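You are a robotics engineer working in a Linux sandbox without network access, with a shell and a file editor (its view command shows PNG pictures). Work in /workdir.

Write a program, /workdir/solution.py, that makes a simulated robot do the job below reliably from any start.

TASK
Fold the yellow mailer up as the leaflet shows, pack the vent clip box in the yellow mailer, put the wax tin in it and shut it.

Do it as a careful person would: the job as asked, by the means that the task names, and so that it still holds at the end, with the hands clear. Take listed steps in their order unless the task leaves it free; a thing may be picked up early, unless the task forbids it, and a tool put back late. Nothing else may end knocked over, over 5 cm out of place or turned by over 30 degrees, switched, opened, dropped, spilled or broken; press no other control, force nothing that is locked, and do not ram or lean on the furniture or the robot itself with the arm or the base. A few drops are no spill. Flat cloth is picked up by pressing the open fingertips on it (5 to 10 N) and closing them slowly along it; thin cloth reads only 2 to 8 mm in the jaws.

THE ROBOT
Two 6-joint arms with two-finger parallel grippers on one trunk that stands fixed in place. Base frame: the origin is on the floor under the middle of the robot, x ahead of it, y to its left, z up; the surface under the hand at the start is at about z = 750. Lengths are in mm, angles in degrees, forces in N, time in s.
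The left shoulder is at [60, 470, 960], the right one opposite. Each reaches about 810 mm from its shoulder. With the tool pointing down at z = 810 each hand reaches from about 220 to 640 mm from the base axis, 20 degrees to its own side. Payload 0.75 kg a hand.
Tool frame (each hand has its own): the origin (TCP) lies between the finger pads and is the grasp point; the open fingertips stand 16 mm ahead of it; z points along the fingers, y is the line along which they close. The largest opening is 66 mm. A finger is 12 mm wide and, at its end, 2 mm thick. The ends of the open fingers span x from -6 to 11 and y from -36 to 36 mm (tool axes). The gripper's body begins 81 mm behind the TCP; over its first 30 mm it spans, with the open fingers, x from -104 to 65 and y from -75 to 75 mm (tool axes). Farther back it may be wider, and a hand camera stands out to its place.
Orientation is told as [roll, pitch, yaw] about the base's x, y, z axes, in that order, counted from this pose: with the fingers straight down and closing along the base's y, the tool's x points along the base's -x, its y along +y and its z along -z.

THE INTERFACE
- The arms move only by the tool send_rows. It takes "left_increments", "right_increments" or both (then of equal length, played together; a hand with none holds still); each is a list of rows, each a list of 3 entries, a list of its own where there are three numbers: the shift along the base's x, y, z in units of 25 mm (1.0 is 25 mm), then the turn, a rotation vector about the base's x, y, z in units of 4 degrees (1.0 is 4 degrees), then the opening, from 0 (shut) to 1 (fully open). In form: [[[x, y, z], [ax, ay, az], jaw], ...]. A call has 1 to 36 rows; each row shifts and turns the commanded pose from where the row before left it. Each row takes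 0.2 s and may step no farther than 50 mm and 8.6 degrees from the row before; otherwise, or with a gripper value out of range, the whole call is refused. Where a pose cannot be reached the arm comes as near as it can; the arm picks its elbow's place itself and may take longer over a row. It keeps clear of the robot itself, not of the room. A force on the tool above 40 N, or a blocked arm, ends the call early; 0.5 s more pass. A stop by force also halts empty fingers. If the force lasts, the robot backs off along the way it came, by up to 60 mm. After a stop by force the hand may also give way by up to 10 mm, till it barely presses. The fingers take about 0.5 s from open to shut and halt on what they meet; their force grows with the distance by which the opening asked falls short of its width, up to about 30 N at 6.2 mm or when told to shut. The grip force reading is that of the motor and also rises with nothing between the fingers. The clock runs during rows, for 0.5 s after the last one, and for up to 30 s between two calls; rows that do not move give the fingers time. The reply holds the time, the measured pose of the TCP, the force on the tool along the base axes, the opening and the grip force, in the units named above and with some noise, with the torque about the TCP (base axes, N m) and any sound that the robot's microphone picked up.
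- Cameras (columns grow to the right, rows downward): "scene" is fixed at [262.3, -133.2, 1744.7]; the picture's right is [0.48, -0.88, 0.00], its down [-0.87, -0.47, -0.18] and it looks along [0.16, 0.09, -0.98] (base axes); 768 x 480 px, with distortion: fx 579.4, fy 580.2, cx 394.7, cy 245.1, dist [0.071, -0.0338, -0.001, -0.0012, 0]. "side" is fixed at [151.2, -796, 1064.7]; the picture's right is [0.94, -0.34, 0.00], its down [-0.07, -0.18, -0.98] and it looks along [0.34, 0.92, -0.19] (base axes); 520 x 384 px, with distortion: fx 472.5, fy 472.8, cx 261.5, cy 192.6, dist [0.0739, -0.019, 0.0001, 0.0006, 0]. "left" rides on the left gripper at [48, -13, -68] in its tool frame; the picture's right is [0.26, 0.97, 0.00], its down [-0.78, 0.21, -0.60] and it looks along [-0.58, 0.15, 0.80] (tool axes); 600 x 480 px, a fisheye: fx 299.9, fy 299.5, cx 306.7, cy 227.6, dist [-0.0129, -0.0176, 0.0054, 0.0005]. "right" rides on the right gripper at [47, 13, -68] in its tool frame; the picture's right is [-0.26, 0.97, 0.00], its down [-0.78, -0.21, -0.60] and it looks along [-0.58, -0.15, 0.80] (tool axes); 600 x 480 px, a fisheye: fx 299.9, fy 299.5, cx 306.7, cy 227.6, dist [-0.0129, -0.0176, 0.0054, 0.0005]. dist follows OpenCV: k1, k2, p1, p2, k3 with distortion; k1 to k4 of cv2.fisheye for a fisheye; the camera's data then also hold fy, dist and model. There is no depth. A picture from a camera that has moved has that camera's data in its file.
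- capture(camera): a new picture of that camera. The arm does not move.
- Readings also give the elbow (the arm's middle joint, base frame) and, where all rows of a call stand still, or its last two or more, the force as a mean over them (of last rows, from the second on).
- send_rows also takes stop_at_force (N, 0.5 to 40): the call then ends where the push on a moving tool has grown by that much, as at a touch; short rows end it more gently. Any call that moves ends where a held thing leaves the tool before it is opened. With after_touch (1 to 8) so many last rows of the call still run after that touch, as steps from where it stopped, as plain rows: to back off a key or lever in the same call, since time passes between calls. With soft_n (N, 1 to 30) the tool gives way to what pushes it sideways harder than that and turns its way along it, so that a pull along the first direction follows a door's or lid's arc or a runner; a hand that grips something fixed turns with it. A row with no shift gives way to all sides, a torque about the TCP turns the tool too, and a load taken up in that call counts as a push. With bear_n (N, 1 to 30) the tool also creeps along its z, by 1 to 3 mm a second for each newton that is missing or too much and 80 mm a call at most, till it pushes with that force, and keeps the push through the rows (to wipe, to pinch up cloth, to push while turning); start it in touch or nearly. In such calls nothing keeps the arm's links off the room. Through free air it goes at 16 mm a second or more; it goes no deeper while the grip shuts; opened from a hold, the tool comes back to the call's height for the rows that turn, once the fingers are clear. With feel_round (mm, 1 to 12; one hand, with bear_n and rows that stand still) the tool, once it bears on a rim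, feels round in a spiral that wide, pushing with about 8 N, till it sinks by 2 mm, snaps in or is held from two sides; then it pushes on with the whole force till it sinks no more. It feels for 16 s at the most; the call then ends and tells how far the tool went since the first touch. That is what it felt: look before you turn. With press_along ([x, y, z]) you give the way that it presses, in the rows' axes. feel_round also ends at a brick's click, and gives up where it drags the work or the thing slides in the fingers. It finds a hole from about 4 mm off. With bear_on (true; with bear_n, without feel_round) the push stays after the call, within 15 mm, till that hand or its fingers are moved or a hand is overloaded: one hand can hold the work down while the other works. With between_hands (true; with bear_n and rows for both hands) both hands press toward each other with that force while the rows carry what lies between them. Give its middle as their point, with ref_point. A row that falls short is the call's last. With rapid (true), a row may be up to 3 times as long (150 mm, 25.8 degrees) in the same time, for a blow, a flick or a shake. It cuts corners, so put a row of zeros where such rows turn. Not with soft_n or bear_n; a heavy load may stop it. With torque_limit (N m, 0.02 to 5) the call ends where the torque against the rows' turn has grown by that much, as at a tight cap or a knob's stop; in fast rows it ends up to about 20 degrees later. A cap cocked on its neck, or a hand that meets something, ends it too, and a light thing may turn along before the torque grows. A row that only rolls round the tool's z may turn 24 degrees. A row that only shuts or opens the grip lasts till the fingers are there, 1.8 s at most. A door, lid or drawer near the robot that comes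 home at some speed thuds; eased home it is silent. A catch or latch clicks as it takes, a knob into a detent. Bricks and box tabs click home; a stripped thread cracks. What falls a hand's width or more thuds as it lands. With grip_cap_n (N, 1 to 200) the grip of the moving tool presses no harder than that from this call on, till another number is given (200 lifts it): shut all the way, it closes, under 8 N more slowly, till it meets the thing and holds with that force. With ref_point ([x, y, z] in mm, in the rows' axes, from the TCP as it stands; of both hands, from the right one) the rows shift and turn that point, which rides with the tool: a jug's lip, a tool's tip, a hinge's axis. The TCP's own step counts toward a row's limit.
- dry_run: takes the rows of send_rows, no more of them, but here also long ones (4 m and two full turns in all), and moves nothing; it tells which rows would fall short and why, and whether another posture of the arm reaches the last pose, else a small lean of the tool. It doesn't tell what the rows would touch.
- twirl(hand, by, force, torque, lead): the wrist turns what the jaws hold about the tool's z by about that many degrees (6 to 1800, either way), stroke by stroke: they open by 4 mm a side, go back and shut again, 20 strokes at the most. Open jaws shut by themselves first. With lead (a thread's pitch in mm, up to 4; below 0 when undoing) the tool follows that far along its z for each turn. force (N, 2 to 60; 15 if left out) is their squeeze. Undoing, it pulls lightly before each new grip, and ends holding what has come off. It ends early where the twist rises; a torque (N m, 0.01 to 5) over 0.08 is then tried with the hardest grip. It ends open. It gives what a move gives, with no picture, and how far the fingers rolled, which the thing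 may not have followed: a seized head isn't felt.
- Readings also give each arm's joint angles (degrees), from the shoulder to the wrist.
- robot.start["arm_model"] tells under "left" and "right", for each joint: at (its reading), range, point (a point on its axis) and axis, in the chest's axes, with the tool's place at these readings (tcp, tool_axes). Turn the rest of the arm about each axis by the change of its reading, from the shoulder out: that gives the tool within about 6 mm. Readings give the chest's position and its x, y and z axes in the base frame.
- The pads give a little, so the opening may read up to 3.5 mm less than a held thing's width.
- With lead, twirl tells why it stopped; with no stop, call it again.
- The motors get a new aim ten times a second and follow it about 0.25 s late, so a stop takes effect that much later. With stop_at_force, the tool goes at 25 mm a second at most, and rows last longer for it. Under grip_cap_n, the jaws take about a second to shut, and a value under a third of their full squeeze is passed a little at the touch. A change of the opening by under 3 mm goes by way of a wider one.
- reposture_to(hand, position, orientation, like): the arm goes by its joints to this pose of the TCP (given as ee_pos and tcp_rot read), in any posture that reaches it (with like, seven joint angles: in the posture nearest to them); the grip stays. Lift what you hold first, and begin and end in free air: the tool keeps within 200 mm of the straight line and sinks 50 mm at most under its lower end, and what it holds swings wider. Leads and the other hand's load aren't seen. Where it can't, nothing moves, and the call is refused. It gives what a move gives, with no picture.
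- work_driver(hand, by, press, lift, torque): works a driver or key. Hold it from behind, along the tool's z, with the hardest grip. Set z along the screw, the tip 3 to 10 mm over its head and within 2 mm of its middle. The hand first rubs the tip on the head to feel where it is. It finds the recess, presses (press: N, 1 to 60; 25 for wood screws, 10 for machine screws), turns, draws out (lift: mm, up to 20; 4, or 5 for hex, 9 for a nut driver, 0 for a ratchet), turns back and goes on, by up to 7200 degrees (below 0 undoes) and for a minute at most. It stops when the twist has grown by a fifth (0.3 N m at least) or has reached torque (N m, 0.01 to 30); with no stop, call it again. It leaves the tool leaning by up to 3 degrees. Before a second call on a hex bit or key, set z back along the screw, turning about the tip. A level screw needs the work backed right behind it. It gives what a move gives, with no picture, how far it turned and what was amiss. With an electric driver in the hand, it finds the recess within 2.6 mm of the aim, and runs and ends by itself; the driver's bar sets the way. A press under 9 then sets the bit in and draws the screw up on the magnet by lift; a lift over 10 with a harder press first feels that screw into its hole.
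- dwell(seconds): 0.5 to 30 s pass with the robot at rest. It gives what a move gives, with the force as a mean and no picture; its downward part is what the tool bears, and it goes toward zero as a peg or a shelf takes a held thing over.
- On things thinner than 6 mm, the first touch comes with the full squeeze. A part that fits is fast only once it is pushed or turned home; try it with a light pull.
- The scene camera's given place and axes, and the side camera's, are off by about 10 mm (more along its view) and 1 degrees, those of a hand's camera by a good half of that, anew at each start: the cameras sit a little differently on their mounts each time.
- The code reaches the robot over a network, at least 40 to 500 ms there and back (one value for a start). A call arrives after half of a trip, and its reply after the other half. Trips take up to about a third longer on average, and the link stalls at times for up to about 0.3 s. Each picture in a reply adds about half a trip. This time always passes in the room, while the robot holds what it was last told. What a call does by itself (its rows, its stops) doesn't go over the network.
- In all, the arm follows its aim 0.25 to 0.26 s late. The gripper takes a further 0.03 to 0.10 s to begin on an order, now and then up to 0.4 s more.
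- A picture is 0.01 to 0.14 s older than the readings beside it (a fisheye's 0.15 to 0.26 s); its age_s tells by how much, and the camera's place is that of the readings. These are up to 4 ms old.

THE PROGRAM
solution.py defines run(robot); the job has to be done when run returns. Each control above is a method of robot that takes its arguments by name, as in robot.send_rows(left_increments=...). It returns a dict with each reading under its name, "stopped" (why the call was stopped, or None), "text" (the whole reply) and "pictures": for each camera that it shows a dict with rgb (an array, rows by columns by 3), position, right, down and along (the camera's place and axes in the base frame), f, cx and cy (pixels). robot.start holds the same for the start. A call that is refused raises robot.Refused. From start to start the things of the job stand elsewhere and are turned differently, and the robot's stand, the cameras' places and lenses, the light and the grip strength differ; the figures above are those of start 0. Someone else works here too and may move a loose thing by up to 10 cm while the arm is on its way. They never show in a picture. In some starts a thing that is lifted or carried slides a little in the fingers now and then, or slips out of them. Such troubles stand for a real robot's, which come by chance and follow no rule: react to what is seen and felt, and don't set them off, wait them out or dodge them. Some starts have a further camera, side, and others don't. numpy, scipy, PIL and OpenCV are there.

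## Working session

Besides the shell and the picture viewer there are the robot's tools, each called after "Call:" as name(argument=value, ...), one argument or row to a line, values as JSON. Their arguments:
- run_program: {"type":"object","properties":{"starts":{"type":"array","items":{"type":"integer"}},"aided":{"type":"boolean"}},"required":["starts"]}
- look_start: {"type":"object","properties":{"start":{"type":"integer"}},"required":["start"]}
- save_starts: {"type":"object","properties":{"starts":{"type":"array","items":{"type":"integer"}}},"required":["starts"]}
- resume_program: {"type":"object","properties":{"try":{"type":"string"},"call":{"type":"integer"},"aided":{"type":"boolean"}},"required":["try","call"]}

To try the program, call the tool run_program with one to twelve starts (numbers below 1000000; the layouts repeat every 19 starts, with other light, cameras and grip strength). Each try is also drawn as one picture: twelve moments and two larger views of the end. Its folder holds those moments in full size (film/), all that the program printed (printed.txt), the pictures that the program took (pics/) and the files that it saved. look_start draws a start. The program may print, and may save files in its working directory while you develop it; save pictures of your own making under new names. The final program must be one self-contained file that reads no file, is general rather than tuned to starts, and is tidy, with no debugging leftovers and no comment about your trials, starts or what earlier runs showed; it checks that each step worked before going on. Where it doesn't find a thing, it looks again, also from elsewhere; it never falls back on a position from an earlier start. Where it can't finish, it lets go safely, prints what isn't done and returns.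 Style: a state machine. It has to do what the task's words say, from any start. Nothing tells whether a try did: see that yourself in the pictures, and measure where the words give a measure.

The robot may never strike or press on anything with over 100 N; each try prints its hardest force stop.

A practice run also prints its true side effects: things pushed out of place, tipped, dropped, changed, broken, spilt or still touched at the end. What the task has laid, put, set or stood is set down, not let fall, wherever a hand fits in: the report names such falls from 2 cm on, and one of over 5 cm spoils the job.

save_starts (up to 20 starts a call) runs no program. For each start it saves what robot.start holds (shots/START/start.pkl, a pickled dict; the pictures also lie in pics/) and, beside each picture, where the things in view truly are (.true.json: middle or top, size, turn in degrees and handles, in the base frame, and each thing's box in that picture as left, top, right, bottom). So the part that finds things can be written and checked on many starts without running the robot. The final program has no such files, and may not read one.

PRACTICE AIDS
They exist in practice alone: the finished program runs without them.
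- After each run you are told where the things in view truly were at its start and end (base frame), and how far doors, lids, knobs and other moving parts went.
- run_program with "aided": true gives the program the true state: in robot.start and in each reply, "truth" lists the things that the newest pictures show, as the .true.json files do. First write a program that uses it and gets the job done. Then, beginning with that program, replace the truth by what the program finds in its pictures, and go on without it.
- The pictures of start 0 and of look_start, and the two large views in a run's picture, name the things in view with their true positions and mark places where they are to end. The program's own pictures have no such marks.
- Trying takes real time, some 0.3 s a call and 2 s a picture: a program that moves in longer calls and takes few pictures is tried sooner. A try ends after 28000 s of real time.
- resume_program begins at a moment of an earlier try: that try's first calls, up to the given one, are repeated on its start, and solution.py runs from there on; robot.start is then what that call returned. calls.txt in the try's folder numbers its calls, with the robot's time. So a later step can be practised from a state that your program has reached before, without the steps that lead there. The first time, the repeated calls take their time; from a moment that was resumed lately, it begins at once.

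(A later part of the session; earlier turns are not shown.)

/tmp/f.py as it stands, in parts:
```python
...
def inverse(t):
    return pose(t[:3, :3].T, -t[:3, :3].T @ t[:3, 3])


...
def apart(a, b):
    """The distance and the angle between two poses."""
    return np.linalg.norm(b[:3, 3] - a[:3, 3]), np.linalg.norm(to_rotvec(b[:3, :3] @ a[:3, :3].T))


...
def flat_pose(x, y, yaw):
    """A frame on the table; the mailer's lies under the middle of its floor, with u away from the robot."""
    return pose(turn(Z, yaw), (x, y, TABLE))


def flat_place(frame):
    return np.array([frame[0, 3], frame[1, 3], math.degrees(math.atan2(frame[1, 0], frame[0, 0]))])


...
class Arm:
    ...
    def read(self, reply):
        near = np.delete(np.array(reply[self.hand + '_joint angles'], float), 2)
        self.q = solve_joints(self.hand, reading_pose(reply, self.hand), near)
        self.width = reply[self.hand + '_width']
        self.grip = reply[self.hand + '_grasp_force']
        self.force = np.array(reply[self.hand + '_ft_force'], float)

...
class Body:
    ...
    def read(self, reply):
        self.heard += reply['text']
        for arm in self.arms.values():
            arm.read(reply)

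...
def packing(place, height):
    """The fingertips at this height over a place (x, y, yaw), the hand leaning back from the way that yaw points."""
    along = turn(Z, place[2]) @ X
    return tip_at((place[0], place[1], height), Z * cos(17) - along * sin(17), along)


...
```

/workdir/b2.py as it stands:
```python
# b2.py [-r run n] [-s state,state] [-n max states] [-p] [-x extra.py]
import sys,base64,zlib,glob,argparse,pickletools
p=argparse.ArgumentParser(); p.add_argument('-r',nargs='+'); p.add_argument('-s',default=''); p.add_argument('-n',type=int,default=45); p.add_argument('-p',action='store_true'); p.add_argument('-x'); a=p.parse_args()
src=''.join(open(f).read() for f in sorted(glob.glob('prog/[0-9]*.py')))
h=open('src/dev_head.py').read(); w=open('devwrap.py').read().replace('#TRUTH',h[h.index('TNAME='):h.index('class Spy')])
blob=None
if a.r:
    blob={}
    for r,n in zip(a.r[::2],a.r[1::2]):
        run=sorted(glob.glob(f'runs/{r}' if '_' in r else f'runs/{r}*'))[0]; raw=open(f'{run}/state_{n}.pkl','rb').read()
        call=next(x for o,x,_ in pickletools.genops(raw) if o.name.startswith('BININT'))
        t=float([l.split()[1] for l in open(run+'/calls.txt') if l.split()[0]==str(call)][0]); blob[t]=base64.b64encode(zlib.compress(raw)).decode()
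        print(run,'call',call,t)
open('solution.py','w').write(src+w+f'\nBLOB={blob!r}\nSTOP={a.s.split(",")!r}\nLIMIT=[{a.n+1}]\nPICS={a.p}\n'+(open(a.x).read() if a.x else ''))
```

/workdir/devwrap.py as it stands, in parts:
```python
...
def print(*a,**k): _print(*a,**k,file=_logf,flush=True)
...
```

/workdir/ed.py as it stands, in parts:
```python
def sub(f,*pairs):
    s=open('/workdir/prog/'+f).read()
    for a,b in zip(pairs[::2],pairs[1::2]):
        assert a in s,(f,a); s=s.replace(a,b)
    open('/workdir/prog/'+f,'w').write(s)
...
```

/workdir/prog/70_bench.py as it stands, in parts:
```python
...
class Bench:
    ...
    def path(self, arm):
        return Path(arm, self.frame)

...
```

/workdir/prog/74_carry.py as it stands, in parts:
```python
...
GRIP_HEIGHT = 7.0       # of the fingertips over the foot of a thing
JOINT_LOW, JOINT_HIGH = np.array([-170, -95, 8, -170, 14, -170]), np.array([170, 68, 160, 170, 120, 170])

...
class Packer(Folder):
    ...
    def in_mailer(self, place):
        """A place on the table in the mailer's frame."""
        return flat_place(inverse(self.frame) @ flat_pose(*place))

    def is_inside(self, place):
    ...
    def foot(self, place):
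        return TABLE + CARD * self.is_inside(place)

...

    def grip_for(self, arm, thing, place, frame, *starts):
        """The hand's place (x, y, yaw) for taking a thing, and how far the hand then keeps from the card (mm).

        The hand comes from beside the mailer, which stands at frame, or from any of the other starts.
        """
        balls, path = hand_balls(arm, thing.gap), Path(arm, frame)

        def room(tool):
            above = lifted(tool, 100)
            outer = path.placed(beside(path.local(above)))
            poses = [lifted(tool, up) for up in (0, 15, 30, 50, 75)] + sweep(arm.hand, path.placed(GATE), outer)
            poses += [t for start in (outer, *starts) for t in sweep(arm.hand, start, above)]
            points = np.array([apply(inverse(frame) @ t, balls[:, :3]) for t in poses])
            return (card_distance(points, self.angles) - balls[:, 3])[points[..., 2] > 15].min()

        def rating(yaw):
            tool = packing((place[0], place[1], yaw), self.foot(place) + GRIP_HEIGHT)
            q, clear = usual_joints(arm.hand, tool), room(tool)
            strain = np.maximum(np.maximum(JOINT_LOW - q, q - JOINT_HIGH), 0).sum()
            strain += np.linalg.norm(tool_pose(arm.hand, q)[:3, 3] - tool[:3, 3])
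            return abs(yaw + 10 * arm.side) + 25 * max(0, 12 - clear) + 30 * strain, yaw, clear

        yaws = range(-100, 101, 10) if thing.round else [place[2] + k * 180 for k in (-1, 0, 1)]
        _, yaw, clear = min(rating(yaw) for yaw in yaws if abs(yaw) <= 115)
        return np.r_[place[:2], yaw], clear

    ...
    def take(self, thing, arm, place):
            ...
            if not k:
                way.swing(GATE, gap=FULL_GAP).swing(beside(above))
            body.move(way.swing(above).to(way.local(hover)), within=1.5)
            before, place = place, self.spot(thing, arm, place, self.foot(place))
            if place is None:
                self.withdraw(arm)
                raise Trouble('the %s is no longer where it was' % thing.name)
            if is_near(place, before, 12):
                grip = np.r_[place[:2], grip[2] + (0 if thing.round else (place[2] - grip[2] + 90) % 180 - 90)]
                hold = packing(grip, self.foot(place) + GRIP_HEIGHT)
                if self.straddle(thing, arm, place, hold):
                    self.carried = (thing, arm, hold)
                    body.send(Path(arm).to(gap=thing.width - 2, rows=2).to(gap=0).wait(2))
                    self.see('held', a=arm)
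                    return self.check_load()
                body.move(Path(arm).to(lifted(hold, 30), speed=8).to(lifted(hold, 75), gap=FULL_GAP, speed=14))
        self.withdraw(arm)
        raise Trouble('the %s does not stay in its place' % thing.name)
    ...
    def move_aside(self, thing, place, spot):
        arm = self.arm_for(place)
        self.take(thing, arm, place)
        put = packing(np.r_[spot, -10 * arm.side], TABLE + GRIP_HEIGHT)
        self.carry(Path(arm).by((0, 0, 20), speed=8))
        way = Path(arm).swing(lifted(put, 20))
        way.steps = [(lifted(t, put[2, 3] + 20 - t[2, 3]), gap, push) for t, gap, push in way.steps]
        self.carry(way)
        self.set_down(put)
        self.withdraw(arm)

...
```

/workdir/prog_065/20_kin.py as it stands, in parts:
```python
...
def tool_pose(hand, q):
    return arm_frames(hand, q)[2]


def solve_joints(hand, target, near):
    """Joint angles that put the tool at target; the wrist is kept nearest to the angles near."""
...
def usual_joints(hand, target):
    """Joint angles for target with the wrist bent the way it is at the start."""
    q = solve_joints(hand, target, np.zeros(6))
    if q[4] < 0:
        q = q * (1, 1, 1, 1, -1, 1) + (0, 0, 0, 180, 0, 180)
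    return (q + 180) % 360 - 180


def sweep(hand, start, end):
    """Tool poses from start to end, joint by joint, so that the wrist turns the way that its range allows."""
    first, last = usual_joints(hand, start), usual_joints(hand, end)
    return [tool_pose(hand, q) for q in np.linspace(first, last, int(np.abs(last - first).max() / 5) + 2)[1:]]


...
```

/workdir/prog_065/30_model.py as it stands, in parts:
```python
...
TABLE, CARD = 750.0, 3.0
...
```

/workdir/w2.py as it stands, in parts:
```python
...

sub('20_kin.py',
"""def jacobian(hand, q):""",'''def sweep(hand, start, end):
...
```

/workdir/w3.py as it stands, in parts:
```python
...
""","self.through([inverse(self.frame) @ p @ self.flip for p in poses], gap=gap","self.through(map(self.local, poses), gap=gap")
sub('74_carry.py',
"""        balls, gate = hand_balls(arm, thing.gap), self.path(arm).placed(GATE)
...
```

Call:
run_program(
  starts=[224],
  aided=true,
)

```text
start 224: the program ran to its end; ended at 42 s after 17 calls; force stops 0; side effects: none; picture: runs/071_start224/film.png
truly, at the start (base frame, mm): yellow mailer middle [367.0, 131.0, 751.0], turned -81.0 degrees; vent clip box middle [499.0, 333.0, 758.0], turned -18.0 degrees; yellow mailer inside top [371.0, 132.0, 753.0], turned -81.0 degrees; wax tin middle [495.0, -61.0, 758.0], turned 146.0 degrees; yellow mailer left outer wall middle [349.0, 253.0, 751.0], turned to -0.0 degrees (shut 90.0, open 0.0); yellow mailer left wall top middle [344.0, 285.0, 751.0], turned to -0.0 degrees (shut 90.0, open 0.0); yellow mailer left front ear middle [277.0, 229.0, 751.0], turned to -0.0 degrees (shut 90.0, open 0.0); yellow mailer left inner wall middle [339.0, 317.0, 751.0], turned to -0.0 degrees (shut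 90.0, open 0.0); yellow mailer left back ear middle [425.0, 251.0, 751.0], turned to 0.0 degrees (shut 90.0, open 0.0); pink cloth middle [461.0, -438.0, 764.0]; yellow mailer front wall middle [292.0, 120.0, 751.0], turned to 0.0 degrees (shut 90.0, open 0.0); green cloth middle [308.0, -416.0, 769.0]; yellow mailer back wall middle [443.0, 142.0, 751.0], turned to -0.0 degrees (shut 90.0, open 0.0); yellow mailer left lid wing middle [500.0, 255.0, 751.0], turned to 0.0 degrees (shut 90.0, open 0.0); pivot cap middle [315.0, 465.0, 756.0], turned -90.0 degrees; yellow mailer lid middle [516.0, 153.0, 751.0], turned to -0.0 degrees (shut 90.0, open 0.0)
truly, at the end (base frame, mm): yellow mailer middle [367.0, 131.0, 751.0], turned -81.0 degrees; vent clip box middle [499.0, 333.0, 758.0], turned -18.0 degrees; yellow mailer inside top [371.0, 132.0, 753.0], turned -81.0 degrees; wax tin middle [495.0, -61.0, 758.0], turned 146.0 degrees; yellow mailer left lid wing middle [500.0, 255.0, 751.0], turned to 0.0 degrees (shut 90.0, open 0.0); yellow mailer left back ear middle [425.0, 251.0, 751.0], turned to 0.0 degrees (shut 90.0, open 0.0); orange cloth middle [497.0, 490.0, 757.0]; yellow mailer left inner wall middle [339.0, 317.0, 751.0], turned to -0.0 degrees (shut 90.0, open 0.0); yellow mailer left wall top middle [344.0, 285.0, 751.0], turned to -0.0 degrees (shut 90.0, open 0.0); cloth tray middle [520.0, 490.0, 757.0], turned -90.0 degrees; yellow mailer left outer wall middle [349.0, 253.0, 751.0], turned to -0.0 degrees (shut 90.0, open 0.0); helmet trim leaflet middle [712.0, 420.0, 890.0], turned -90.0 degrees; yellow mailer lid middle [516.0, 153.0, 751.0], turned to -0.0 degrees (shut 90.0, open 0.0); yellow mailer tuck flap middle [586.0, 164.0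, 751.0], turned to -0.0 degrees (shut 90.0, open 0.0); yellow mailer back wall middle [443.0, 142.0, 751.0], turned to -0.0 degrees (shut 90.0, open 0.0); pivot cap middle [315.0, 465.0, 756.0], turned -90.0 degrees
truly, parts that move: yellow mailer left outer wall turns from 90 (shut) to 0 (open) degrees: -0 at the start, -0 to -0 on the way, -0 at the end; yellow mailer left wall top turns from 90 (shut) to 0 (open) degrees: -0 at the start, -0 to -0 on the way, -0 at the end; yellow mailer left front ear turns from 90 (shut) to 0 (open) degrees: -0 at the start, -0 to -0 on the way, -0 at the end; yellow mailer left inner wall turns from 90 (shut) to 0 (open) degrees: -0 at the start, -0 to -0 on the way, -0 at the end; yellow mailer left back ear turns from 90 (shut) to 0 (open) degrees: 0 at the start, 0 to 0 on the way, 0 at the end; yellow mailer front wall turns from 90 (shut) to 0 (open) degrees: 0 at the start, 0 to 0 on the way, 0 at the end; yellow mailer back wall turns from 90 (shut) to 0 (open) degrees: -0 at the start, -0 to -0 on the way, -0 at the end; yellow mailer left lid wing turns from 90 (shut) to 0 (open) degrees: 0 at the start, 0 to 0 on the way, 0 at the end
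```

```bash
cd /workdir && ls runs/071_start224; cat runs/071_start224/printed.txt | cut -c1-400; cat runs/071_start224/log.txt 2>/dev/null | cut -c1-400; head -60 devwrap.py
```

```text
calls.txt
film
film.png
log.txt
pics
printed.txt
solution.py
from -30 to -18
  q [21.4, 11.5, 0.0, 102.9, 5.4, 54.0, 125.5] []
  q [15.0, 16.9, 0.0, 106.6, 7.4, 40.0, 159.8] []
  q [16.7, 19.5, 0.0, 108.5, 2.1, 34.7, 172.7] ['left hand out of reach, approached as far as the arm can: row 3 (row 3: joint 6 at its end (1 is at the shoulder); short by 4.0 mm and 2.0 degrees)']
  q [16.7, 20.1, 0.0, 108.5, 2.8, 34.4, 172.7] ['left hand out of reach, approached as far as the arm can: row 1 (row 1: joint 6 at its end (1 is at the shoulder); short by 8.0 mm and 2.0 degrees)']
  trouble a pose was out of reach
  q [16.4, 15.4, 0.0, 106.1, 2.7, 42.4, 172.7] []
from -30 to -12
  q [15.2, 17.0, 0.0, 106.5, 6.4, 40.2, 163.8] []
  q [16.6, 18.6, 0.0, 107.6, 2.6, 37.2, 172.7] ['left hand out of reach, approached as far as the arm can: row 3 (row 3: joint 6 at its end (1 is at the shoulder); short by 6.0 mm and 4.0 degrees)']
  q [16.5, 18.8, 0.0, 107.9, 2.6, 36.4, 172.7] ['left hand out of reach, approached as far as the arm can: row 1 (row 1: joint 6 at its end (1 is at the shoulder); short by 16.0 mm and 6.0 degrees)']
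  trouble a pose was out of reach
  q [16.3, 14.2, 0.0, 105.3, 2.6, 44.5, 172.7] []
from -5 to -16
  q [17.8, 15.6, 0.0, 106.0, -2.2, 41.5, -3.6] []
  q [19.6, 17.6, 0.0, 106.3, -6.7, 40.0, -158.3] []
  q [17.9, 20.0, 0.0, 108.5, -1.8, 34.4, -175.2] []
  q [17.9, 20.2, 0.0, 108.5, -1.8, 34.4, -175.3] ['left hand out of reach, approached as far as the arm can: row 1 (row 1: joint 6 at its end (1 is at the shoulder); short by 9.0 mm and 1.0 degrees)']
  trouble a pose was out of reach
  q [17.9, 15.4, 0.0, 105.9, -1.8, 42.7, -175.2] []
from -5 to -24
  q [19.3, 17.0, 0.0, 106.3, -6.2, 40.5, -162.1] []
  q [18.0, 18.4, 0.0, 107.9, -2.6, 36.5, -174.7] ['left hand out of reach, approached as far as the arm can: row 3 (row 3: joint 6 at its end (1 is at the shoulder); short by 7.0 mm and 4.0 degrees)']
  trouble a pose was out of reach
  q [18.0, 14.2, 0.0, 104.6, -2.0, 45.1, -175.1] []


# ---------------------------------------------------------------- dev wrapper
import pickle, base64, zlib, time, sys, types, traceback
_m=types.ModuleType('sol'); sys.modules['sol']=_m
def _reg():
    for n,c in list(globals().items()):
        if isinstance(c,type) and c.__module__ in('<run_path>','__main__','sol'): c.__module__='sol'; setattr(_m,n,c)
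_logf=open('log.txt','w')
_print=print
def print(*a,**k): _print(*a,**k,file=_logf,flush=True)
np.set_printoptions(precision=1, suppress=True, linewidth=200)
#TRUTH
class Spy:
    def __init__(self, robot, calls=0, truth=None):
        self.r=robot; self.start=robot.start; self.Refused=robot.Refused; self.calls=calls; self.truth=truth or {}; self.log=[]; self.fresh={}; self.t=0; self.note(robot.start); self.pics=[]
    def note(self,r):
        self.t=r.get('time',self.t)
        if r.get('pictures'): self.fresh={t['name']:t for t in r.get('truth') or []}; self.truth.update(self.fresh)
    def send_rows(self,**k):
        r=self.r.send_rows(**k); self.calls+=1; self.note(r)
        self.log.append((self.calls,k,{a:b for a,b in r.items() if a not in('pictures','text','truth')}))
        known=('time','left_','right_','chest','left joints','right joints','stops so far')
        for l in r['text'].split('\n'):
            if not l.startswith(known): print('   !',self.calls,l[:200])
        return r
    def capture(self,camera):
        r=self.r.capture(camera=camera); self.calls+=1; self.note(r); self.pics.append((self.calls,camera,dict(self.truth),self.fresh)); return r
    def dry_run(self,**k):
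        r=self.r.dry_run(**k); self.calls+=1; return r
    def dwell(self,**k):
        r=self.r.dwell(**k); self.calls+=1; self.note(r); return r
    def state(self,n=1):
        fresh={}
        for p in self.pics[-n:]: fresh.update(p[3])
        if 'yellow mailer' not in self.truth: return None
        x,ang=truth_state(self.truth,fresh,True); return x,ang,{TNAME.get(n[14:]) for n in fresh}
def rl(v): return '['+' '.join('%.0f'%a for a in v)+']'
class Dev(Job):
    off=None; n=0
    def enter(s):
        spy=s.body.robot; s.n+=1; _reg(); s.body.robot=None; c=s.carried
        s.carried=c and (c[0].name,)+c[1:]
        pickle.dump((spy.calls,s,spy.truth),open('state_%d.pkl'%s.n,'wb')); s.body.robot=spy; s.carried=c
        print('==',s.n,s.state,'call',spy.calls,'t%.0f'%spy.t)
        pickle.dump(REC,open('rec.pkl','wb'))
        if s.state in STOP or s.n>=LIMIT[0]: raise SystemExit
    def note(s,*w): print('  ',*w)
    def true_frame(s,x):
        if s.off is None: s.off=s.frame@inverse(flat_pose(*x[:3])); print('   off',s.frame[:2,3]-x[:2],'edge %.0f'%s.table.edge,'blank',rl(x[:3]))
        return s.off@flat_pose(*x[:3])
    def calibrate(s):
        Job.calibrate(s); st=s.body.robot.state()
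        if st: s.true_frame(st[0])
    def seen(s,fit):
        spy=s.body.robot; st=spy.state(3); F,A=fit.state(fit.x)
        REC.append(dict(kind='look',call=spy.calls,state=s.state,cameras=[v.camera for v in fit.views],frame=s.frame,angles=dict(s.angles),slack=dict(s.slack),x=fit.x,truth=st and (s.true_frame(st[0]),st[1],st[2])))
        o='   look%d %.2f/%d %s'%(spy.calls,fit.share,fit.count,rl(flat_place(inverse(s.home)@F)))
        if st:
            e=flat_place(inverse(s.true_frame(st[0]))@F); o+=' e'+rl(e) if np.abs(e).max()>1.5 else ''
```

```bash
cd /workdir && cat > e72.py <<'EOF'
from ed import *
sub('20_kin.py', """    first, last = usual_joints(hand, start), usual_joints(hand, end)
""", """    first, last = usual_joints(hand, start), usual_joints(hand, end)
    last[5] = np.clip(last[5], -166, 166)
""")
sub('74_carry.py',
"np.array([-170, -95, 8, -170, 14, -170]), np.array([170, 68, 160, 170, 120, 170])", "np.array([-170, -95, 8, -170, 14, -169]), np.array([170, 68, 160, 170, 120, 169])",
'''    def grip_for(self, arm, thing, place, frame, *starts):
''', '''    def strain(self, arm, grip, before=None):
        """How far a grip (x, y, yaw) and the lift from it lie beyond the arm's range, coming from a grip before."""
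        low = self.foot(grip) + GRIP_HEIGHT
        q, total = usual_joints(arm.hand, packing(grip if before is None else before, low)), 0
        for tool in (packing(grip, low), packing(grip, low + 100)):
            q = solve_joints(arm.hand, tool, q)
            total += np.abs(q - arm.bias - np.clip(q - arm.bias, JOINT_LOW, JOINT_HIGH)).sum()
            total += apart(tool_pose(arm.hand, q), tool)[0]
        return total

    def easy_grip(self, arm, place, yaw, before=None, play=12):
        """The grip at a place that is turned least from yaw and keeps the wrist off its stop."""
        grips = [np.r_[place[:2], yaw + off] for off in np.arange(-play, play + 1, 1.5)]
        return min(grips, key=lambda grip: abs(grip[2] - yaw) + 30 * self.strain(arm, grip, before))

    def grip_for(self, arm, thing, place, frame, *starts):
''',
'''        def rating(yaw):
            tool = packing((place[0], place[1], yaw), self.foot(place) + GRIP_HEIGHT)
            q, clear = usual_joints(arm.hand, tool), room(tool)
            strain = np.maximum(np.maximum(JOINT_LOW - q, q - JOINT_HIGH), 0).sum()
            strain += np.linalg.norm(tool_pose(arm.hand, q)[:3, 3] - tool[:3, 3])
            return abs(yaw + 10 * arm.side) + 25 * max(0, 12 - clear) + 30 * strain, yaw, clear
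''', '''        def rating(yaw):
            grip = self.easy_grip(arm, place, yaw, play=0 if thing.round else 12)
            clear = room(packing(grip, self.foot(place) + GRIP_HEIGHT))
            return abs(yaw + 10 * arm.side) + 25 * max(0, 12 - clear) + 30 * self.strain(arm, grip), grip[2], clear
''',
'''                grip = np.r_[place[:2], grip[2] + (0 if thing.round else (place[2] - grip[2] + 90) % 180 - 90)]
''', '''                yaw = grip[2] + (0 if thing.round else (place[2] - grip[2] + 90) % 180 - 90)
                grip = self.easy_grip(arm, place, yaw, grip, play=15)
''',
"packing(np.r_[spot, -10 * arm.side], TABLE + GRIP_HEIGHT)", "packing(self.easy_grip(arm, spot, -10 * arm.side), TABLE + GRIP_HEIGHT)",
'''        return flat_place(inverse(self.frame) @ flat_pose(*place))
''','''        return flat_place(inverse(self.frame) @ flat_pose(*place))
''')
EOF
PYTHONPATH=. python3 e72.py; sed -n 60,140p devwrap.py; cat sm.py; cat x3.py; sed -n 1,52p prog/47_things.py
```

```text
            e=flat_place(inverse(s.true_frame(st[0]))@F); o+=' e'+rl(e) if np.abs(e).max()>1.5 else ''
            o+=' TILT'+rl(st[0][3:]) if np.abs(st[0][3:]).max()>2 else ''
        for n in CREASES:
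            t=st[1].get(n,0) if st else A[n]; big=abs(A[n]-t)>(4 if n in st[2] else 999) if st else False
            if s.slack.get(n,0)>6 and not(n[-3:] in('top','ner','ter') and abs(A[n]-90)<12) or big or (n in('front','back') and s.slack.get(n,0)>3): o+=' %s %.0f'%(SHORT[n],A[n])+('(%.0f%s)'%(t,'' if n in st[2] else '?') if big else '')
        print(o)
    def spotted(s,thing,place,camera):
        spy=s.body.robot; t=spy.fresh.get(thing.name); o='   spot%d %s %s %s %.2f'%(spy.calls,thing.name[-3:],camera,None if place is None else rl(place),thing.score); tp=None
        if t and s.off is not None:
            tp=flat_place(s.off@flat_pose(*t['centre'][:2],t['yaw'])); o+=' true'+rl(np.r_[tp[:2],t['centre'][2],(tp[2]+90)%180-90])
        arm=s.body.arms.get(camera); REC.append(dict(kind='spot',call=spy.calls,thing=thing.name,cam=camera,camera=arm.camera if arm else s.scene,mount=arm and arm.mount,width=arm and arm.width,true=tp,place=place)); print(o)
    def see(s,label,*cams,a=None,y=0):
        spy=s.body.robot; o='   %-9s %s F%s w%.1f'%(label,rl(apply(inverse(s.frame)@a.tool,(FINGER_X,y,TIP))),rl(a.force),a.width)
        if spy.truth:
            for c in (cams if PICS else ())+('scene',): s.body.picture(c)
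            x,ang,fr=spy.state(); e=flat_place(inverse(s.frame)@s.true_frame(x)); o+=' @%d'%spy.calls+(' M'+rl(e) if np.abs(e).max()>2 else '')
            o+=' TILT'+rl(x[3:]) if np.abs(x[3:]).max()>2 else ''
            o+=''.join(' %s%s %.0f'%(SHORT[n],'' if n in fr else '?',ang.get(n,0)) for n in CREASES if n in fr and abs(ang.get(n,0)-s.angles[n])>4 or n in ALSO.get(label.split()[0],'').replace('$',a.hand).split(','))
        print(o)
REC=[]
ALSO=dict.fromkeys(('in','stroked','rolled','90'),'front,back,$ top'); ALSO['squared']='front,back,lid'; ALSO['sq']='lid,tuck'
def run(robot):
    _reg()
    if BLOB:
        calls,job,truth=pickle.loads(zlib.decompress(base64.b64decode(BLOB[min(BLOB,key=lambda t:abs(t-robot.start['time']))]))); job.body.robot=Spy(robot,calls,truth); job.tries[job.state]-=1; job.n-=1
        if job.carried: job.carried=(BOX if job.carried[0]==BOX.name else TIN,)+job.carried[1:]
    else: job=Dev(Spy(robot))
    LIMIT[0]+=job.n
    send=Body.send
    def logged(self,*paths,free=False):
        n=max(len(p.steps) for p in paths)
        if job.frame is not None:
            rec=dict(kind='path',call=self.robot.calls+1,label=job.state,free=free,frame=job.frame,angles=dict(job.angles),q={h:a.q for h,a in self.arms.items()},steps={h:[(a.aim,a.gap)]*n for h,a in self.arms.items()},moving=[p.arm.hand for p in paths])
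            for p in paths: p.wait(n-len(p.steps)); rec['steps'][p.arm.hand]=[x[:2] for x in p.steps]
            REC.append(rec)
        send(self,*paths,free=free)
    Body.send=logged
    try: job.run()
    except SystemExit: pass
    except Exception: print(traceback.format_exc())
    print('end t%.0f'%job.body.robot.t); pickle.dump(REC,open('rec.pkl','wb')); pickle.dump(job.body.robot.log,open('moves.pkl','wb'))
# sm.py run [-a]: condensed logs
import sys,glob,re
for r in sorted(glob.glob('/workdir/runs/%s*'%sys.argv[1])):
    if len(sys.argv)>2 and sys.argv[2][0]!='-' and not any(r.endswith('start'+a) for a in sys.argv[2].split(',')): continue
    print('##',r[14:]); o=''
    for l in open(r+'/log.txt'):
        l=l.strip()
        if l.startswith('=='):
            w=l.split(); o+='\n%s.%s@%s'%(w[1],w[2],w[4]); continue
        if l.startswith('look'):
            m=re.match(r'look\d+ (\S+)/(\d+) (\[.*?\])(.*)',l); rest=m.group(4)
            o+=' |'+(' q'+m.group(1) if float(m.group(1))<.65 else '')+m.group(3)+rest; continue
        if l.startswith('spot'):
            m=re.match(r'spot\d+ (\w+) (\w+) (None|\[.*?\]) (\S+)( true\[(.*)\])?',l)
            if m.group(3)=='None' or not m.group(5): o+=' '+l[4:]
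            else:
                a=list(map(float,m.group(3)[1:-1].split())); b=list(map(float,m.group(6).split()))
                if max(abs(a[0]-b[0]),abs(a[1]-b[1]))>(6 if m.group(2)=='scene' else 3) or float(m.group(4))<.74 or m.group(1)=='box' and abs((a[2]-b[3]+90)%180-90)>5: o+=' '+l[4:]
            continue
        if l.startswith(('press','calib','ahead','click True','dragged')) or 'left the tool' in l and not re.search('pack|room',o.split('\n')[-1]): continue
        if 'heard: click' in l: o+=' click'; continue
        m=re.match(r'([\w ]+?) +(\[.*?\]) F\[(.*?)\] w(\S+)( @\d+)?(.*)',l)
        if m:
            f=max(abs(float(x)) for x in m.group(3).split()); rest=m.group(6)
            if m.group(1) in('held','put','lifted','under','tilted','clamped','front ear','back ear','front up') and f<25 and 'M[' not in rest and '-a' not in sys.argv: continue
            if m.group(1) in('lifted','tilted','front up') and '-a' not in sys.argv: continue
            if m.group(1) in('90 72','in','stroked','12 118','58 118','72 112','tuck','under','front bent','back bent','wing','home') and f<30 and '-a' not in sys.argv: continue
            o+=' <%s>%s%s'%(m.group(1),' F%.0f'%f if f>=25 else '',rest); continue
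        o+=' '+l
    print(o[1:] if '-a' in sys.argv else re.sub(r'(\d+)\.(\w{1,2})\w*?_(\w)\w*@',r'\1\2\3@',o[1:]).replace('\n',' ; '))
LAY={(349,65):'C1',(367,-27):'E',(351,-79):'E',(353,0):'E',(357,-109):'E'}
def case(s):
    c=[t['centre'] for t in s.body.robot.start['truth'] if t['name']=='yellow mailer'][0]
    k=min(LAY,key=lambda k:abs(k[0]-c[0])+abs(k[1]-c[1])); return LAY[k] if abs(k[0]-c[0])+abs(k[1]-c[1])<3 else ''
def first(s): return s.tries[s.state]==1
def _enter_tuck(s,arm):
    if case(s)=='E' and first(s):
        print('FORCED shallow tuck'); s.angles['front']-=50; Job.enter_tuck(s,arm); s.angles['front']+=50; return
    Job.enter_tuck(s,arm)
    if case(s)=='C1' and first(s): raise Trouble('FORCED after enter')
Dev.enter_tuck=_enter_tuck
DONE=set()
def _straddle(s,thing,arm,place,hold):
    if case(s)[:1]=='L' and thing.name not in DONE:
        DONE.add(thing.name); d=hold[:3,1]*20; print('FORCED offset',case(s))
        if case(s)=='L1': place=place+np.r_[d[:2],0]
        return Job.straddle(s,thing,arm,place,moved(d,hold))
    return Job.straddle(s,thing,arm,place,hold)
Dev.straddle=_straddle


# ---------------------------------------------------------------- the table and the two things to pack

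THICKNESS = 17.0


def closed(mask, radius):
    return cv2.morphologyEx(np.float32(mask), cv2.MORPH_CLOSE, disc(radius))


class Thing:
    """A thing to pack: its outline, its width in the grip, its berth across the mailer and its least match."""

    def __init__(self, name, outline, width, berth, least):
        self.name, self.outline = name, np.array(outline, float)
        self.width, self.berth, self.least = width, berth, least
        self.round, self.gap = len(outline) > 4, min(66.0, width + 16)
        self.radius = np.linalg.norm(self.outline, axis=1).max()

    def corners(self, frame, scale=1.0):
        return apply(frame, np.c_[scale * self.outline, np.zeros(len(self.outline))])

    def showing(self, rgb):
        """Where a top view has the thing's colours: the tin's red, or the box's black round its yellow print."""
        r, g, b = rgb.transpose(2, 0, 1)
        if self.round:
            return closed((r > 1.9 * g + 5) & (g < 1.5 * b + 10), 8)
        pure, value = purity(rgb), rgb.max(2) / np.percentile(rgb.max(2), 85)
        black = (value < 0.45) & (pure < 0.36) & (r < 1.9 * g + 5)
        table = np.percentile(np.clip(pure[value > 0.6], 0, 0.2), 60)
        plain = black | (pure < 0.5 * table) & (closed(black, 20) > 0)
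        whole = np.maximum(plain, closed(plain, 7) * cv2.dilate(np.float32(pure > 0.3), disc(3)))
        return closed(whole, 2) * (0.5 + 0.5 * cv2.dilate(whole * (pure > 0.4), disc(22)))

    def find(self, picture, camera, box, foot, hidden=None, least=None):
        """The thing's place (x, y, yaw) within box with its foot at this height, or None."""
        lens, cell, height = Lens(picture), 1.5, foot + THICKNESS - 5
        known = np.ones(picture['rgb'].shape[:2], np.float32) if hidden is None else 1 - hidden
        known = top_view(lens, camera, known, box, height, cell)
        rgb = top_view(lens, camera, smoothed(picture, 0.5), box, height, cell)
        rgb[known < 0.99] = np.percentile(rgb[known >= 0.99], 80, axis=0)
        seen = self.showing(rgb) * known + 0.35 * (1 - known)
        place, score = match_outline(seen, box, cell, self.outline, [0] if self.round else range(-90, 90, 2), 7)
        self.score = score
        return place if score > (least or self.least) else None


BOX = Thing('vent clip box', mirrored([(-35, 23), (35, 23)]), 46, 31, 0.67)
TIN = Thing('wax tin', [27 * turn(Z, angle)[:2, 0] for angle in range(0, 360, 10)], 54, -27, 0.78)
```

```bash
cd /workdir && cat > q8.py <<'EOF'
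# joint ranges used per state, from the recorded paths of dev runs
exec(open('pg.py').read())
import sys
np.set_printoptions(precision=0,suppress=True,linewidth=200)
R={}
runs=[r for r in sorted(sum((glob.glob('runs/'+a+'*') for a in sys.argv[1:]),[])) if os.path.exists(r+'/rec.pkl')]
for r in runs:
    for x in pickle.load(open(r+'/rec.pkl','rb')):
        if x['kind']!='path': continue
        for h in x['moving']:
            q=x['q'][h]
            for t,_ in x['steps'][h][::2]+x['steps'][h][-1:]:
                q=solve_joints(h,t,q); R.setdefault((x['label'],h),[]).append(q)
print(len(runs),'runs; limits lo -175 -104 2 -175 -105 -175 hi 175 70 178 175 126 175')
for k,v in R.items():
    v=np.array(v); print('%-12s %s'%(k[0],k[1][0]),v.min(0),v.max(0))
EOF
python3 q8.py 058 059 060 062 063 064 065 066
```

```text
39 runs; limits lo -175 -104 2 -175 -105 -175 hi 175 70 178 175 126 175
shut_lid     l [  14.   -3.   97.   58.   28. -163.] [  42.   41.  139.  122.   70. -100.]
shut_lid     r [  16.   -3.   12.  -48.   27. -177.] [ 82.  64. 152. 172.  99.  27.]
place_blank  l [  16.  -17.   74.   -4.    6. -145.] [ 50.  50. 150. 141.  85.  30.]
place_blank  r [  17.  -16.   55. -139.    6. -118.] [ 55.  58. 147.  80.  87. 142.]
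lift_front   l [  17.   -3.   89.   41.   35. -116.] [ 46.  44. 140.  74.  53. -89.]
lift_front   r [  21.   -2.   85.  -49.   28. -115.] [ 74.  42. 138.  80.  51.  18.]
lift_back    l [  24.   11.   42.   37.   29. -133.] [ 46.  67. 127.  79.  87. -93.]
lift_back    r [  20.   -2.   71.  -42.   29. -115.] [ 72.  36. 138.  80.  50.  10.]
stand_front  r [  21.   -2.   51.  -39.   32. -115.] [ 77.  55. 138.  80.  62.   8.]
stand_back   r [  11.   -2.   49.   36.   32. -115.] [ 47.  63. 138.  86.  88. -72.]
right_ears   r [  18.   -2.   95.   70.   32. -164.] [  48.   45.  143.  126.   55. -111.]
left_ears    r [  21.    2.  113.   54.   27. -128.] [  39.   33.  136.   79.   44. -108.]
left_ears    l [  15.   -5.  103.   56.   29. -167.] [  43.   42.  145.  127.   52. -106.]
left_side    r [   9.   -2.   92.  -14.   22. -164.] [ 67.  41. 138. 122.  68. -13.]
left_side    l [   3.   -5.   90.  -53.   12. -116.] [ 64.  40. 141.  92.  57. 106.]
right_side   l [  16.   -5.   91.  -59.   19. -116.] [ 65.  39. 141.  78.  51. 113.]
right_side   r [   9.   -2.   85.  -48.   14. -115.] [ 67.  42. 138.  94.  57. 107.]
pack_box     l [  11.  -11.   63.  -22.  -40. -167.] [ 65.  49. 141. 109.  93. 165.]
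pack_tin     r [  -3.  -32.   53.  -22.   24. -171.] [ 67.  55. 141.  99.  91.  38.]
right_wing   l [  14.   -5.   48.   21.   36. -116.] [ 47.  46. 141.  78.  84. -50.]
right_wing   r [  13.   -2.   54.   54.   32. -139.] [  38.   59.  138.  100.  101. -111.]
left_wing    r [  21.   -2.   48.   19.   32. -149.] [ 50.  47. 138. 114.  81. -45.]
left_wing    l [  10.   -5.   52.   50.   36. -148.] [  37.   60.  141.  100.  105. -113.]
fold_tuck    r [  21.   -6.   55. -132.   23. -115.] [ 76.  43. 139.  80.  74.  70.]
retire       l [  14.  -18.  111.    0.   49. -116.] [ 29.   2. 136.  66.  87.  29.]
retire       r [  18.  -18.  111.    0.   47. -114.] [ 29.   4. 133.  67.  87.  29.]
make_room    r [  -3.  -32.   62. -143.    6. -166.] [ 67.  52. 151.  81.  91. 147.]
pack_box     r [  16.   -2.   96.   74.   33. -150.] [  40.   41.  138.  102.   51. -111.]
make_room    l [  -3.  -32.   70.  -27.    6. -168.] [ 67.  47. 154. 146.  91. 177.]
pack_tin     l [  -3.  -32.   74.    0.   36. -143.] [ 56.  43. 137.  99.  91.  56.]
reopen_lid   l [  16.   -3.  117.   74.   36. -162.] [  34.   40.  139.  121.   70. -113.]
reopen_lid   r [   5.   -2.  112.   76.   33. -115.] [ 45.  41. 145. 147.  93. -29.]
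```

```bash
cd /workdir && cat > q9.py <<'EOF'
exec(open('pg.py').read())
import sys
np.set_printoptions(precision=0,suppress=True,linewidth=200)
runs=[r for r in sorted(sum((glob.glob('runs/'+a+'*') for a in sys.argv[1:]),[])) if os.path.exists(r+'/rec.pkl')]
for r in runs:
    o=''
    for x in pickle.load(open(r+'/rec.pkl','rb')):
        if x['kind']!='path': continue
        for h in x['moving']:
            q=x['q'][h]; Q=[]
            for t,_ in x['steps'][h]:
                q=solve_joints(h,t,q); Q.append(q)
            Q=np.array(Q); a=np.abs(Q).max(0)
            if a[5]>164 or a[3]>164 or Q[:,1].max()>65 or Q[:,2].min()<15: o+=' %s/%s@%d q2 %.0f q3 %.0f q4 %.0f q6 %.0f(end %.0f);'%(x['label'],h[0],x['call'],Q[:,1].max(),Q[:,2].min(),a[3],a[5],Q[-1,5])
    if o: print(r[5:],o[:420])
EOF
python3 q9.py 058 059 060 062 063 064 065 066; sed -n '/def enter_tuck/,$p' prog/72_folds.py
```

```text
060_start10  left_ears/l@137 q2 29 q3 139 q4 113 q6 166(end -166); left_ears/l@138 q2 32 q3 124 q4 112 q6 164(end -151);
060_start12  left_ears/l@159 q2 29 q3 140 q4 115 q6 167(end -167); left_ears/l@160 q2 32 q3 125 q4 114 q6 166(end -152);
060_start13  left_ears/l@158 q2 29 q3 138 q4 116 q6 165(end -165); left_ears/l@159 q2 33 q3 123 q4 115 q6 164(end -150); pack_box/l@255 q2 39 q3 76 q4 72 q6 166(end 165); pack_box/l@260 q2 39 q3 79 q4 5 q6 165(end 165); pack_box/l@262 q2 42 q3 79 q4 5 q6 165(end 165); pack_box/l@263 q2 45 q3 80 q4 6 q6 164(end 164); pack_box/l@264 q2 45 q3 80 q4 6 q6 164(end 164); pack_box/l@266 q2 43 q3 78 q4 5 q6 165(end 165);
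060_start5  make_room/l@28 q2 40 q3 75 q4 6 q6 170(end 162); make_room/l@34 q2 42 q3 78 q4 5 q6 167(end 167); make_room/l@35 q2 42 q3 79 q4 4 q6 167(end 167); make_room/l@36 q2 45 q3 79 q4 5 q6 167(end 167); make_room/l@37 q2 45 q3 79 q4 5 q6 167(end 167); make_room/l@39 q2 44 q3 79 q4 5 q6 167(end 167); make_room/l@50 q2 31 q3 88 q4 53 q6 170(end -113); left_ears/l@199 q2 30 q3 137 q4 115 q6 165(end -165);
060_start6  pack_tin/r@281 q2 35 q3 85 q4 73 q6 164(end -163);
060_start7  left_ears/l@132 q2 29 q3 138 q4 115 q6 166(end -166); left_ears/l@133 q2 32 q3 124 q4 114 q6 165(end -151);
062_start116  left_ears/l@115 q2 30 q3 137 q4 110 q6 164(end -164);
062_start123  lift_back/l@99 q2 65 q3 45 q4 39 q6 105(end -105); lift_back/l@100 q2 65 q3 45 q4 39 q6 105(end -105);
062_start125  lift_back/l@103 q2 66 q3 42 q4 52 q6 104(end -104); lift_back/l@104 q2 66 q3 42 q4 39 q6 104(end -104); lift_back/l@105 q2 66 q3 42 q4 39 q6 104(end -104); lift_back/l@106 q2 67 q3 42 q4 39 q6 104(end -104); lift_back/l@107 q2 67 q3 42 q4 39 q6 104(end -104); lift_back/l@112 q2 66 q3 42 q4 56 q6 105(end -104); pack_tin/r@284 q2 23 q3 107 q4 73 q6 166(end -164); pack_tin/r@287 q2 26 q3 110 q4 7 q6 164(end -163); pack
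062_start129  left_ears/l@178 q2 29 q3 140 q4 113 q6 167(end -167); left_ears/l@179 q2 32 q3 125 q4 111 q6 165(end -152);
062_start132  lift_back/l@124 q2 66 q3 43 q4 39 q6 105(end -105); lift_back/l@125 q2 66 q3 43 q4 39 q6 105(end -105); lift_back/l@130 q2 65 q3 43 q4 56 q6 106(end -104); left_side/r@242 q2 37 q3 119 q4 116 q6 164(end -164);
063_start115  pack_box/l@243 q2 28 q3 107 q4 21 q6 164(end -112); shut_lid/r@435 q2 25 q3 136 q4 141 q6 165(end -165); shut_lid/r@436 q2 25 q3 136 q4 141 q6 165(end -165); shut_lid/r@437 q2 25 q3 136 q4 141 q6 165(end -165); shut_lid/r@438 q2 25 q3 136 q4 141 q6 165(end -165); shut_lid/r@439 q2 26 q3 134 q4 141 q6 164(end -164); shut_lid/r@469 q2 23 q3 138 q4 172 q6 177(end -177); shut_lid/r@472 q2 7 q3 137 q4 162 q6 171(end -114
063_start118  make_room/l@42 q2 37 q3 90 q4 26 q6 166(end -166); make_room/l@45 q2 38 q3 90 q4 5 q6 166(end -165); make_room/l@46 q2 38 q3 90 q4 5 q6 165(end -165); make_room/l@47 q2 38 q3 90 q4 5 q6 165(end -165); make_room/l@48 q2 40 q3 90 q4 6 q6 165(end -165); make_room/l@50 q2 40 q3 90 q4 6 q6 165(end -165); make_room/l@51 q2 39 q3 88 q4 5 q6 167(end -167); make_room/l@52 q2 31 q3 87 q4 76 q6 180(end -116); left_ears/l@194 q
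063_start123  lift_back/l@103 q2 66 q3 44 q4 39 q6 105(end -105); lift_back/l@104 q2 66 q3 44 q4 39 q6 105(end -105); lift_back/l@109 q2 65 q3 44 q4 57 q6 106(end -104);
063_start125  lift_back/l@110 q2 65 q3 45 q4 39 q6 105(end -105); lift_back/l@111 q2 65 q3 45 q4 39 q6 105(end -105); pack_tin/r@300 q2 23 q3 107 q4 73 q6 166(end -164); pack_tin/r@302 q2 23 q3 109 q4 6 q6 164(end -164); pack_tin/r@308 q2 28 q3 108 q4 22 q6 165(end -111);
063_start132  make_room/r@71 q2 35 q3 80 q4 81 q6 169(end -114); lift_back/l@129 q2 66 q3 44 q4 39 q6 105(end -105); lift_back/l@130 q2 66 q3 44 q4 39 q6 105(end -105); lift_back/l@135 q2 65 q3 44 q4 57 q6 105(end -104);
064_start116  left_ears/l@113 q2 29 q3 138 q4 109 q6 165(end -165);
064_start118  make_room/l@41 q2 37 q3 90 q4 26 q6 165(end -165); make_room/l@44 q2 39 q3 90 q4 5 q6 165(end -165); make_room/l@45 q2 40 q3 90 q4 6 q6 165(end -165); make_room/l@47 q2 40 q3 90 q4 6 q6 165(end -165); make_room/l@48 q2 39 q3 88 q4 6 q6 166(end -166); make_room/l@49 q2 31 q3 87 q4 76 q6 180(end -116); left_ears/l@211 q2 29 q3 138 q4 114 q6 166(end -166); left_ears/l@212 q2 32 q3 124 q4 113 q6 165(end -151); pack_box/
064_start122  pack_tin/r@300 q2 38 q3 79 q4 73 q6 171(end -171); pack_tin/r@302 q2 38 q3 81 q4 3 q6 171(end -171); pack_tin/r@304 q2 41 q3 82 q4 3 q6 171(end -170); pack_tin/r@305 q2 43 q3 82 q4 4 q6 170(end -170); pack_tin/r@306 q2 43 q3 83 q4 4 q6 170(end -170); pack_tin/r@308 q2 42 q3 80 q4 22 q6 171(end -110);
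064_start123  lift_back/l@97 q2 66 q3 44 q4 39 q6 105(end -105); lift_back/l@98 q2 66 q3 44 q4 39 q6 105(end -105);
064_start125  lift_back/l@106 q2 65 q3 45 q4 39 q6 105(end -105); lift_back/l@107 q2 65 q3 45 q4 39 q6 105(end -105); pack_tin/r@285 q2 23 q3 107 q4 73 q6 166(end -164); pack_tin/r@287 q2 23 q3 109 q4 6 q6 164(end -164); pack_tin/r@289 q2 26 q3 110 q4 7 q6 164(end -163); pack_tin/r@295 q2 28 q3 108 q4 21 q6 165(end -112);
065_start115  shut_lid/r@527 q2 59 q3 15 q4 73 q6 110(end -49); shut_lid/r@567 q2 60 q3 12 q4 73 q6 110(end -49);
065_start116  shut_lid/r@387 q2 63 q3 12 q4 75 q6 108(end -43); shut_lid/r@428 q2 64 q3 12 q4 75 q6 108(end -45); shut_lid/r@429 q2 64 q3 12 q4 39 q6 52(end -21); shut_lid/r@465 q2 64 q3 12 q4 75 q6 108(end -43); shut_lid/r@466 q2 64 q3 12 q4 25 q6 43(end -43); shut_lid/r@467 q2 64 q3 12 q4 25 q6 43(end -43); shut_lid/r@468 q2 64 q3 12 q4 25 q6 43(end -43); shut_lid/r@469 q2 64 q3 12 q4 39 q6 50(end -18); shut_lid/r@505 q2 64 q3 
065_start122  lift_back/l@115 q2 65 q3 45 q4 39 q6 105(end -105); lift_back/l@116 q2 65 q3 45 q4 39 q6 105(end -105);
065_start125  lift_back/l@104 q2 66 q3 44 q4 39 q6 105(end -105); lift_back/l@105 q2 66 q3 44 q4 39 q6 105(end -105); right_ears/r@136 q2 29 q3 136 q4 122 q6 164(end -164); pack_tin/r@296 q2 23 q3 107 q4 73 q6 166(end -164); pack_tin/r@298 q2 23 q3 109 q4 6 q6 164(end -164); pack_tin/r@300 q2 26 q3 110 q4 7 q6 164(end -163); pack_tin/r@306 q2 28 q3 108 q4 20 q6 165(end -118);
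066_start115  make_room/l@28 q2 23 q3 107 q4 22 q6 164(end 163); make_room/l@48 q2 35 q3 79 q4 146 q6 165(end -149);
066_start116  left_ears/l@134 q2 29 q3 138 q4 113 q6 165(end -165); left_ears/l@135 q2 32 q3 124 q4 112 q6 164(end -150);
066_start125  pack_tin/r@306 q2 23 q3 107 q4 73 q6 166(end -164); pack_tin/r@314 q2 28 q3 108 q4 21 q6 165(end -112);
    def enter_tuck(self, arm):
        """Squeeze the tuck toward the lid and bring both down, so that the tuck enters behind the front wall."""
        body, path, angles = self.body, self.path, self.angles
        first = np.array([angles['lid'] + (angles['back'] - 90) * 1.6, min(angles['tuck'], 54)])
        last = np.array([np.clip(first[0], 24, 46), 107 + 0.7 * (angles['front'] - 80)])
        place, gap = on_corner(*first, 12)
        near = moved(-8 * inward('tuck', {'back': 90, 'lid': first[0], 'tuck': first[1]}), place)
        body.move(path(arm).swing(moved((-20, -110, 45), near), gap=gap).to(moved((-6, 0, 36), near))
                  .to(near, speed=12), within=1.5)
        self.holding[arm.hand] = 'press'
        self.expect({'lid': 35, 'tuck': 65}, 25, {'lid': 63, 'tuck': 100}, {'lid': 0, 'tuck': 80})
        self.expect({'back': 90}, 3)
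        fold = path(arm)
        for t in np.linspace(0, 1, 7):
            lid, tuck = first + (last - first) * (t ** 1.5, t)
            place, gap = on_corner(lid, tuck, np.clip((105 - lid - tuck) / 3, 0, 6))
            fold.to(place, gap=gap, push=(0, 0, -4 * min(1, 3 * t)), speed=3.5)
        fold.wait(3)
        for lid, tuck in [(lid, last[1]) for lid in np.linspace(last[0], 58, 4)[1:]] + [(66, last[1] - 3)]:
            place, gap = on_corner(lid, tuck)
            fold.to(place, gap=gap, push=(0, 0, -3), speed=4).wait(3 if lid >= 58 else 0)
        body.send(fold.to(lid_hand(on_top(68), 20, -27.7), gap=54, rows=4).wait(1))
        self.see('sq open', a=arm)

    def press_lid(self, arm):
        """Press the lid home, and then the front wall against the tuck."""
        body, path = self.body, self.path
        if arm.hand not in self.holding:
            over = lid_hand(on_top(62), 12, -31.7)
            body.move(path(arm).swing(moved((0, -110, 40), over), gap=62).to(over), within=1.5)
            self.holding[arm.hand] = 'press'
        home = path(arm)
        for lid, lean in ((74, 12), (80, 10), (86, 10), (91, 12)):
            home.to(lid_hand(on_top(lid), lean, -31.7), gap=62, push=(0, 0, -3 - (lid - 60) / 4), speed=4)
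        self.expect({'lid': 90, 'tuck': 88}, 25, {'lid': 81, 'tuck': 92}, {'lid': 50, 'tuck': 50})
        self.expect({'back': 90}, 3)
        self.expect({'front': 86}, 6)
        body.send(home.wait(2))
        self.see('home', a=arm)
        if arm.tool[2, 3] > arm.aim[2, 3] + 3:
            raise Trouble('the lid does not go home')
        body.send(path(arm).to(lid_hand(on_top(91), 19, -30.7), gap=60, speed=4)
                  .to(lid_hand(on_top(91), 19, -17.7), gap=34, rows=6).wait(2))
        self.see('squared', a=arm)
        body.dwell(CREASE_TIME)
        body.send(path(arm).to(lid_hand(on_top(91), 19, -24.7), gap=48, rows=3))
```

```bash
cd /workdir && python3 final.py /tmp/f.py && python3 b2.py
```

```text
dupes []
2327 lines
```

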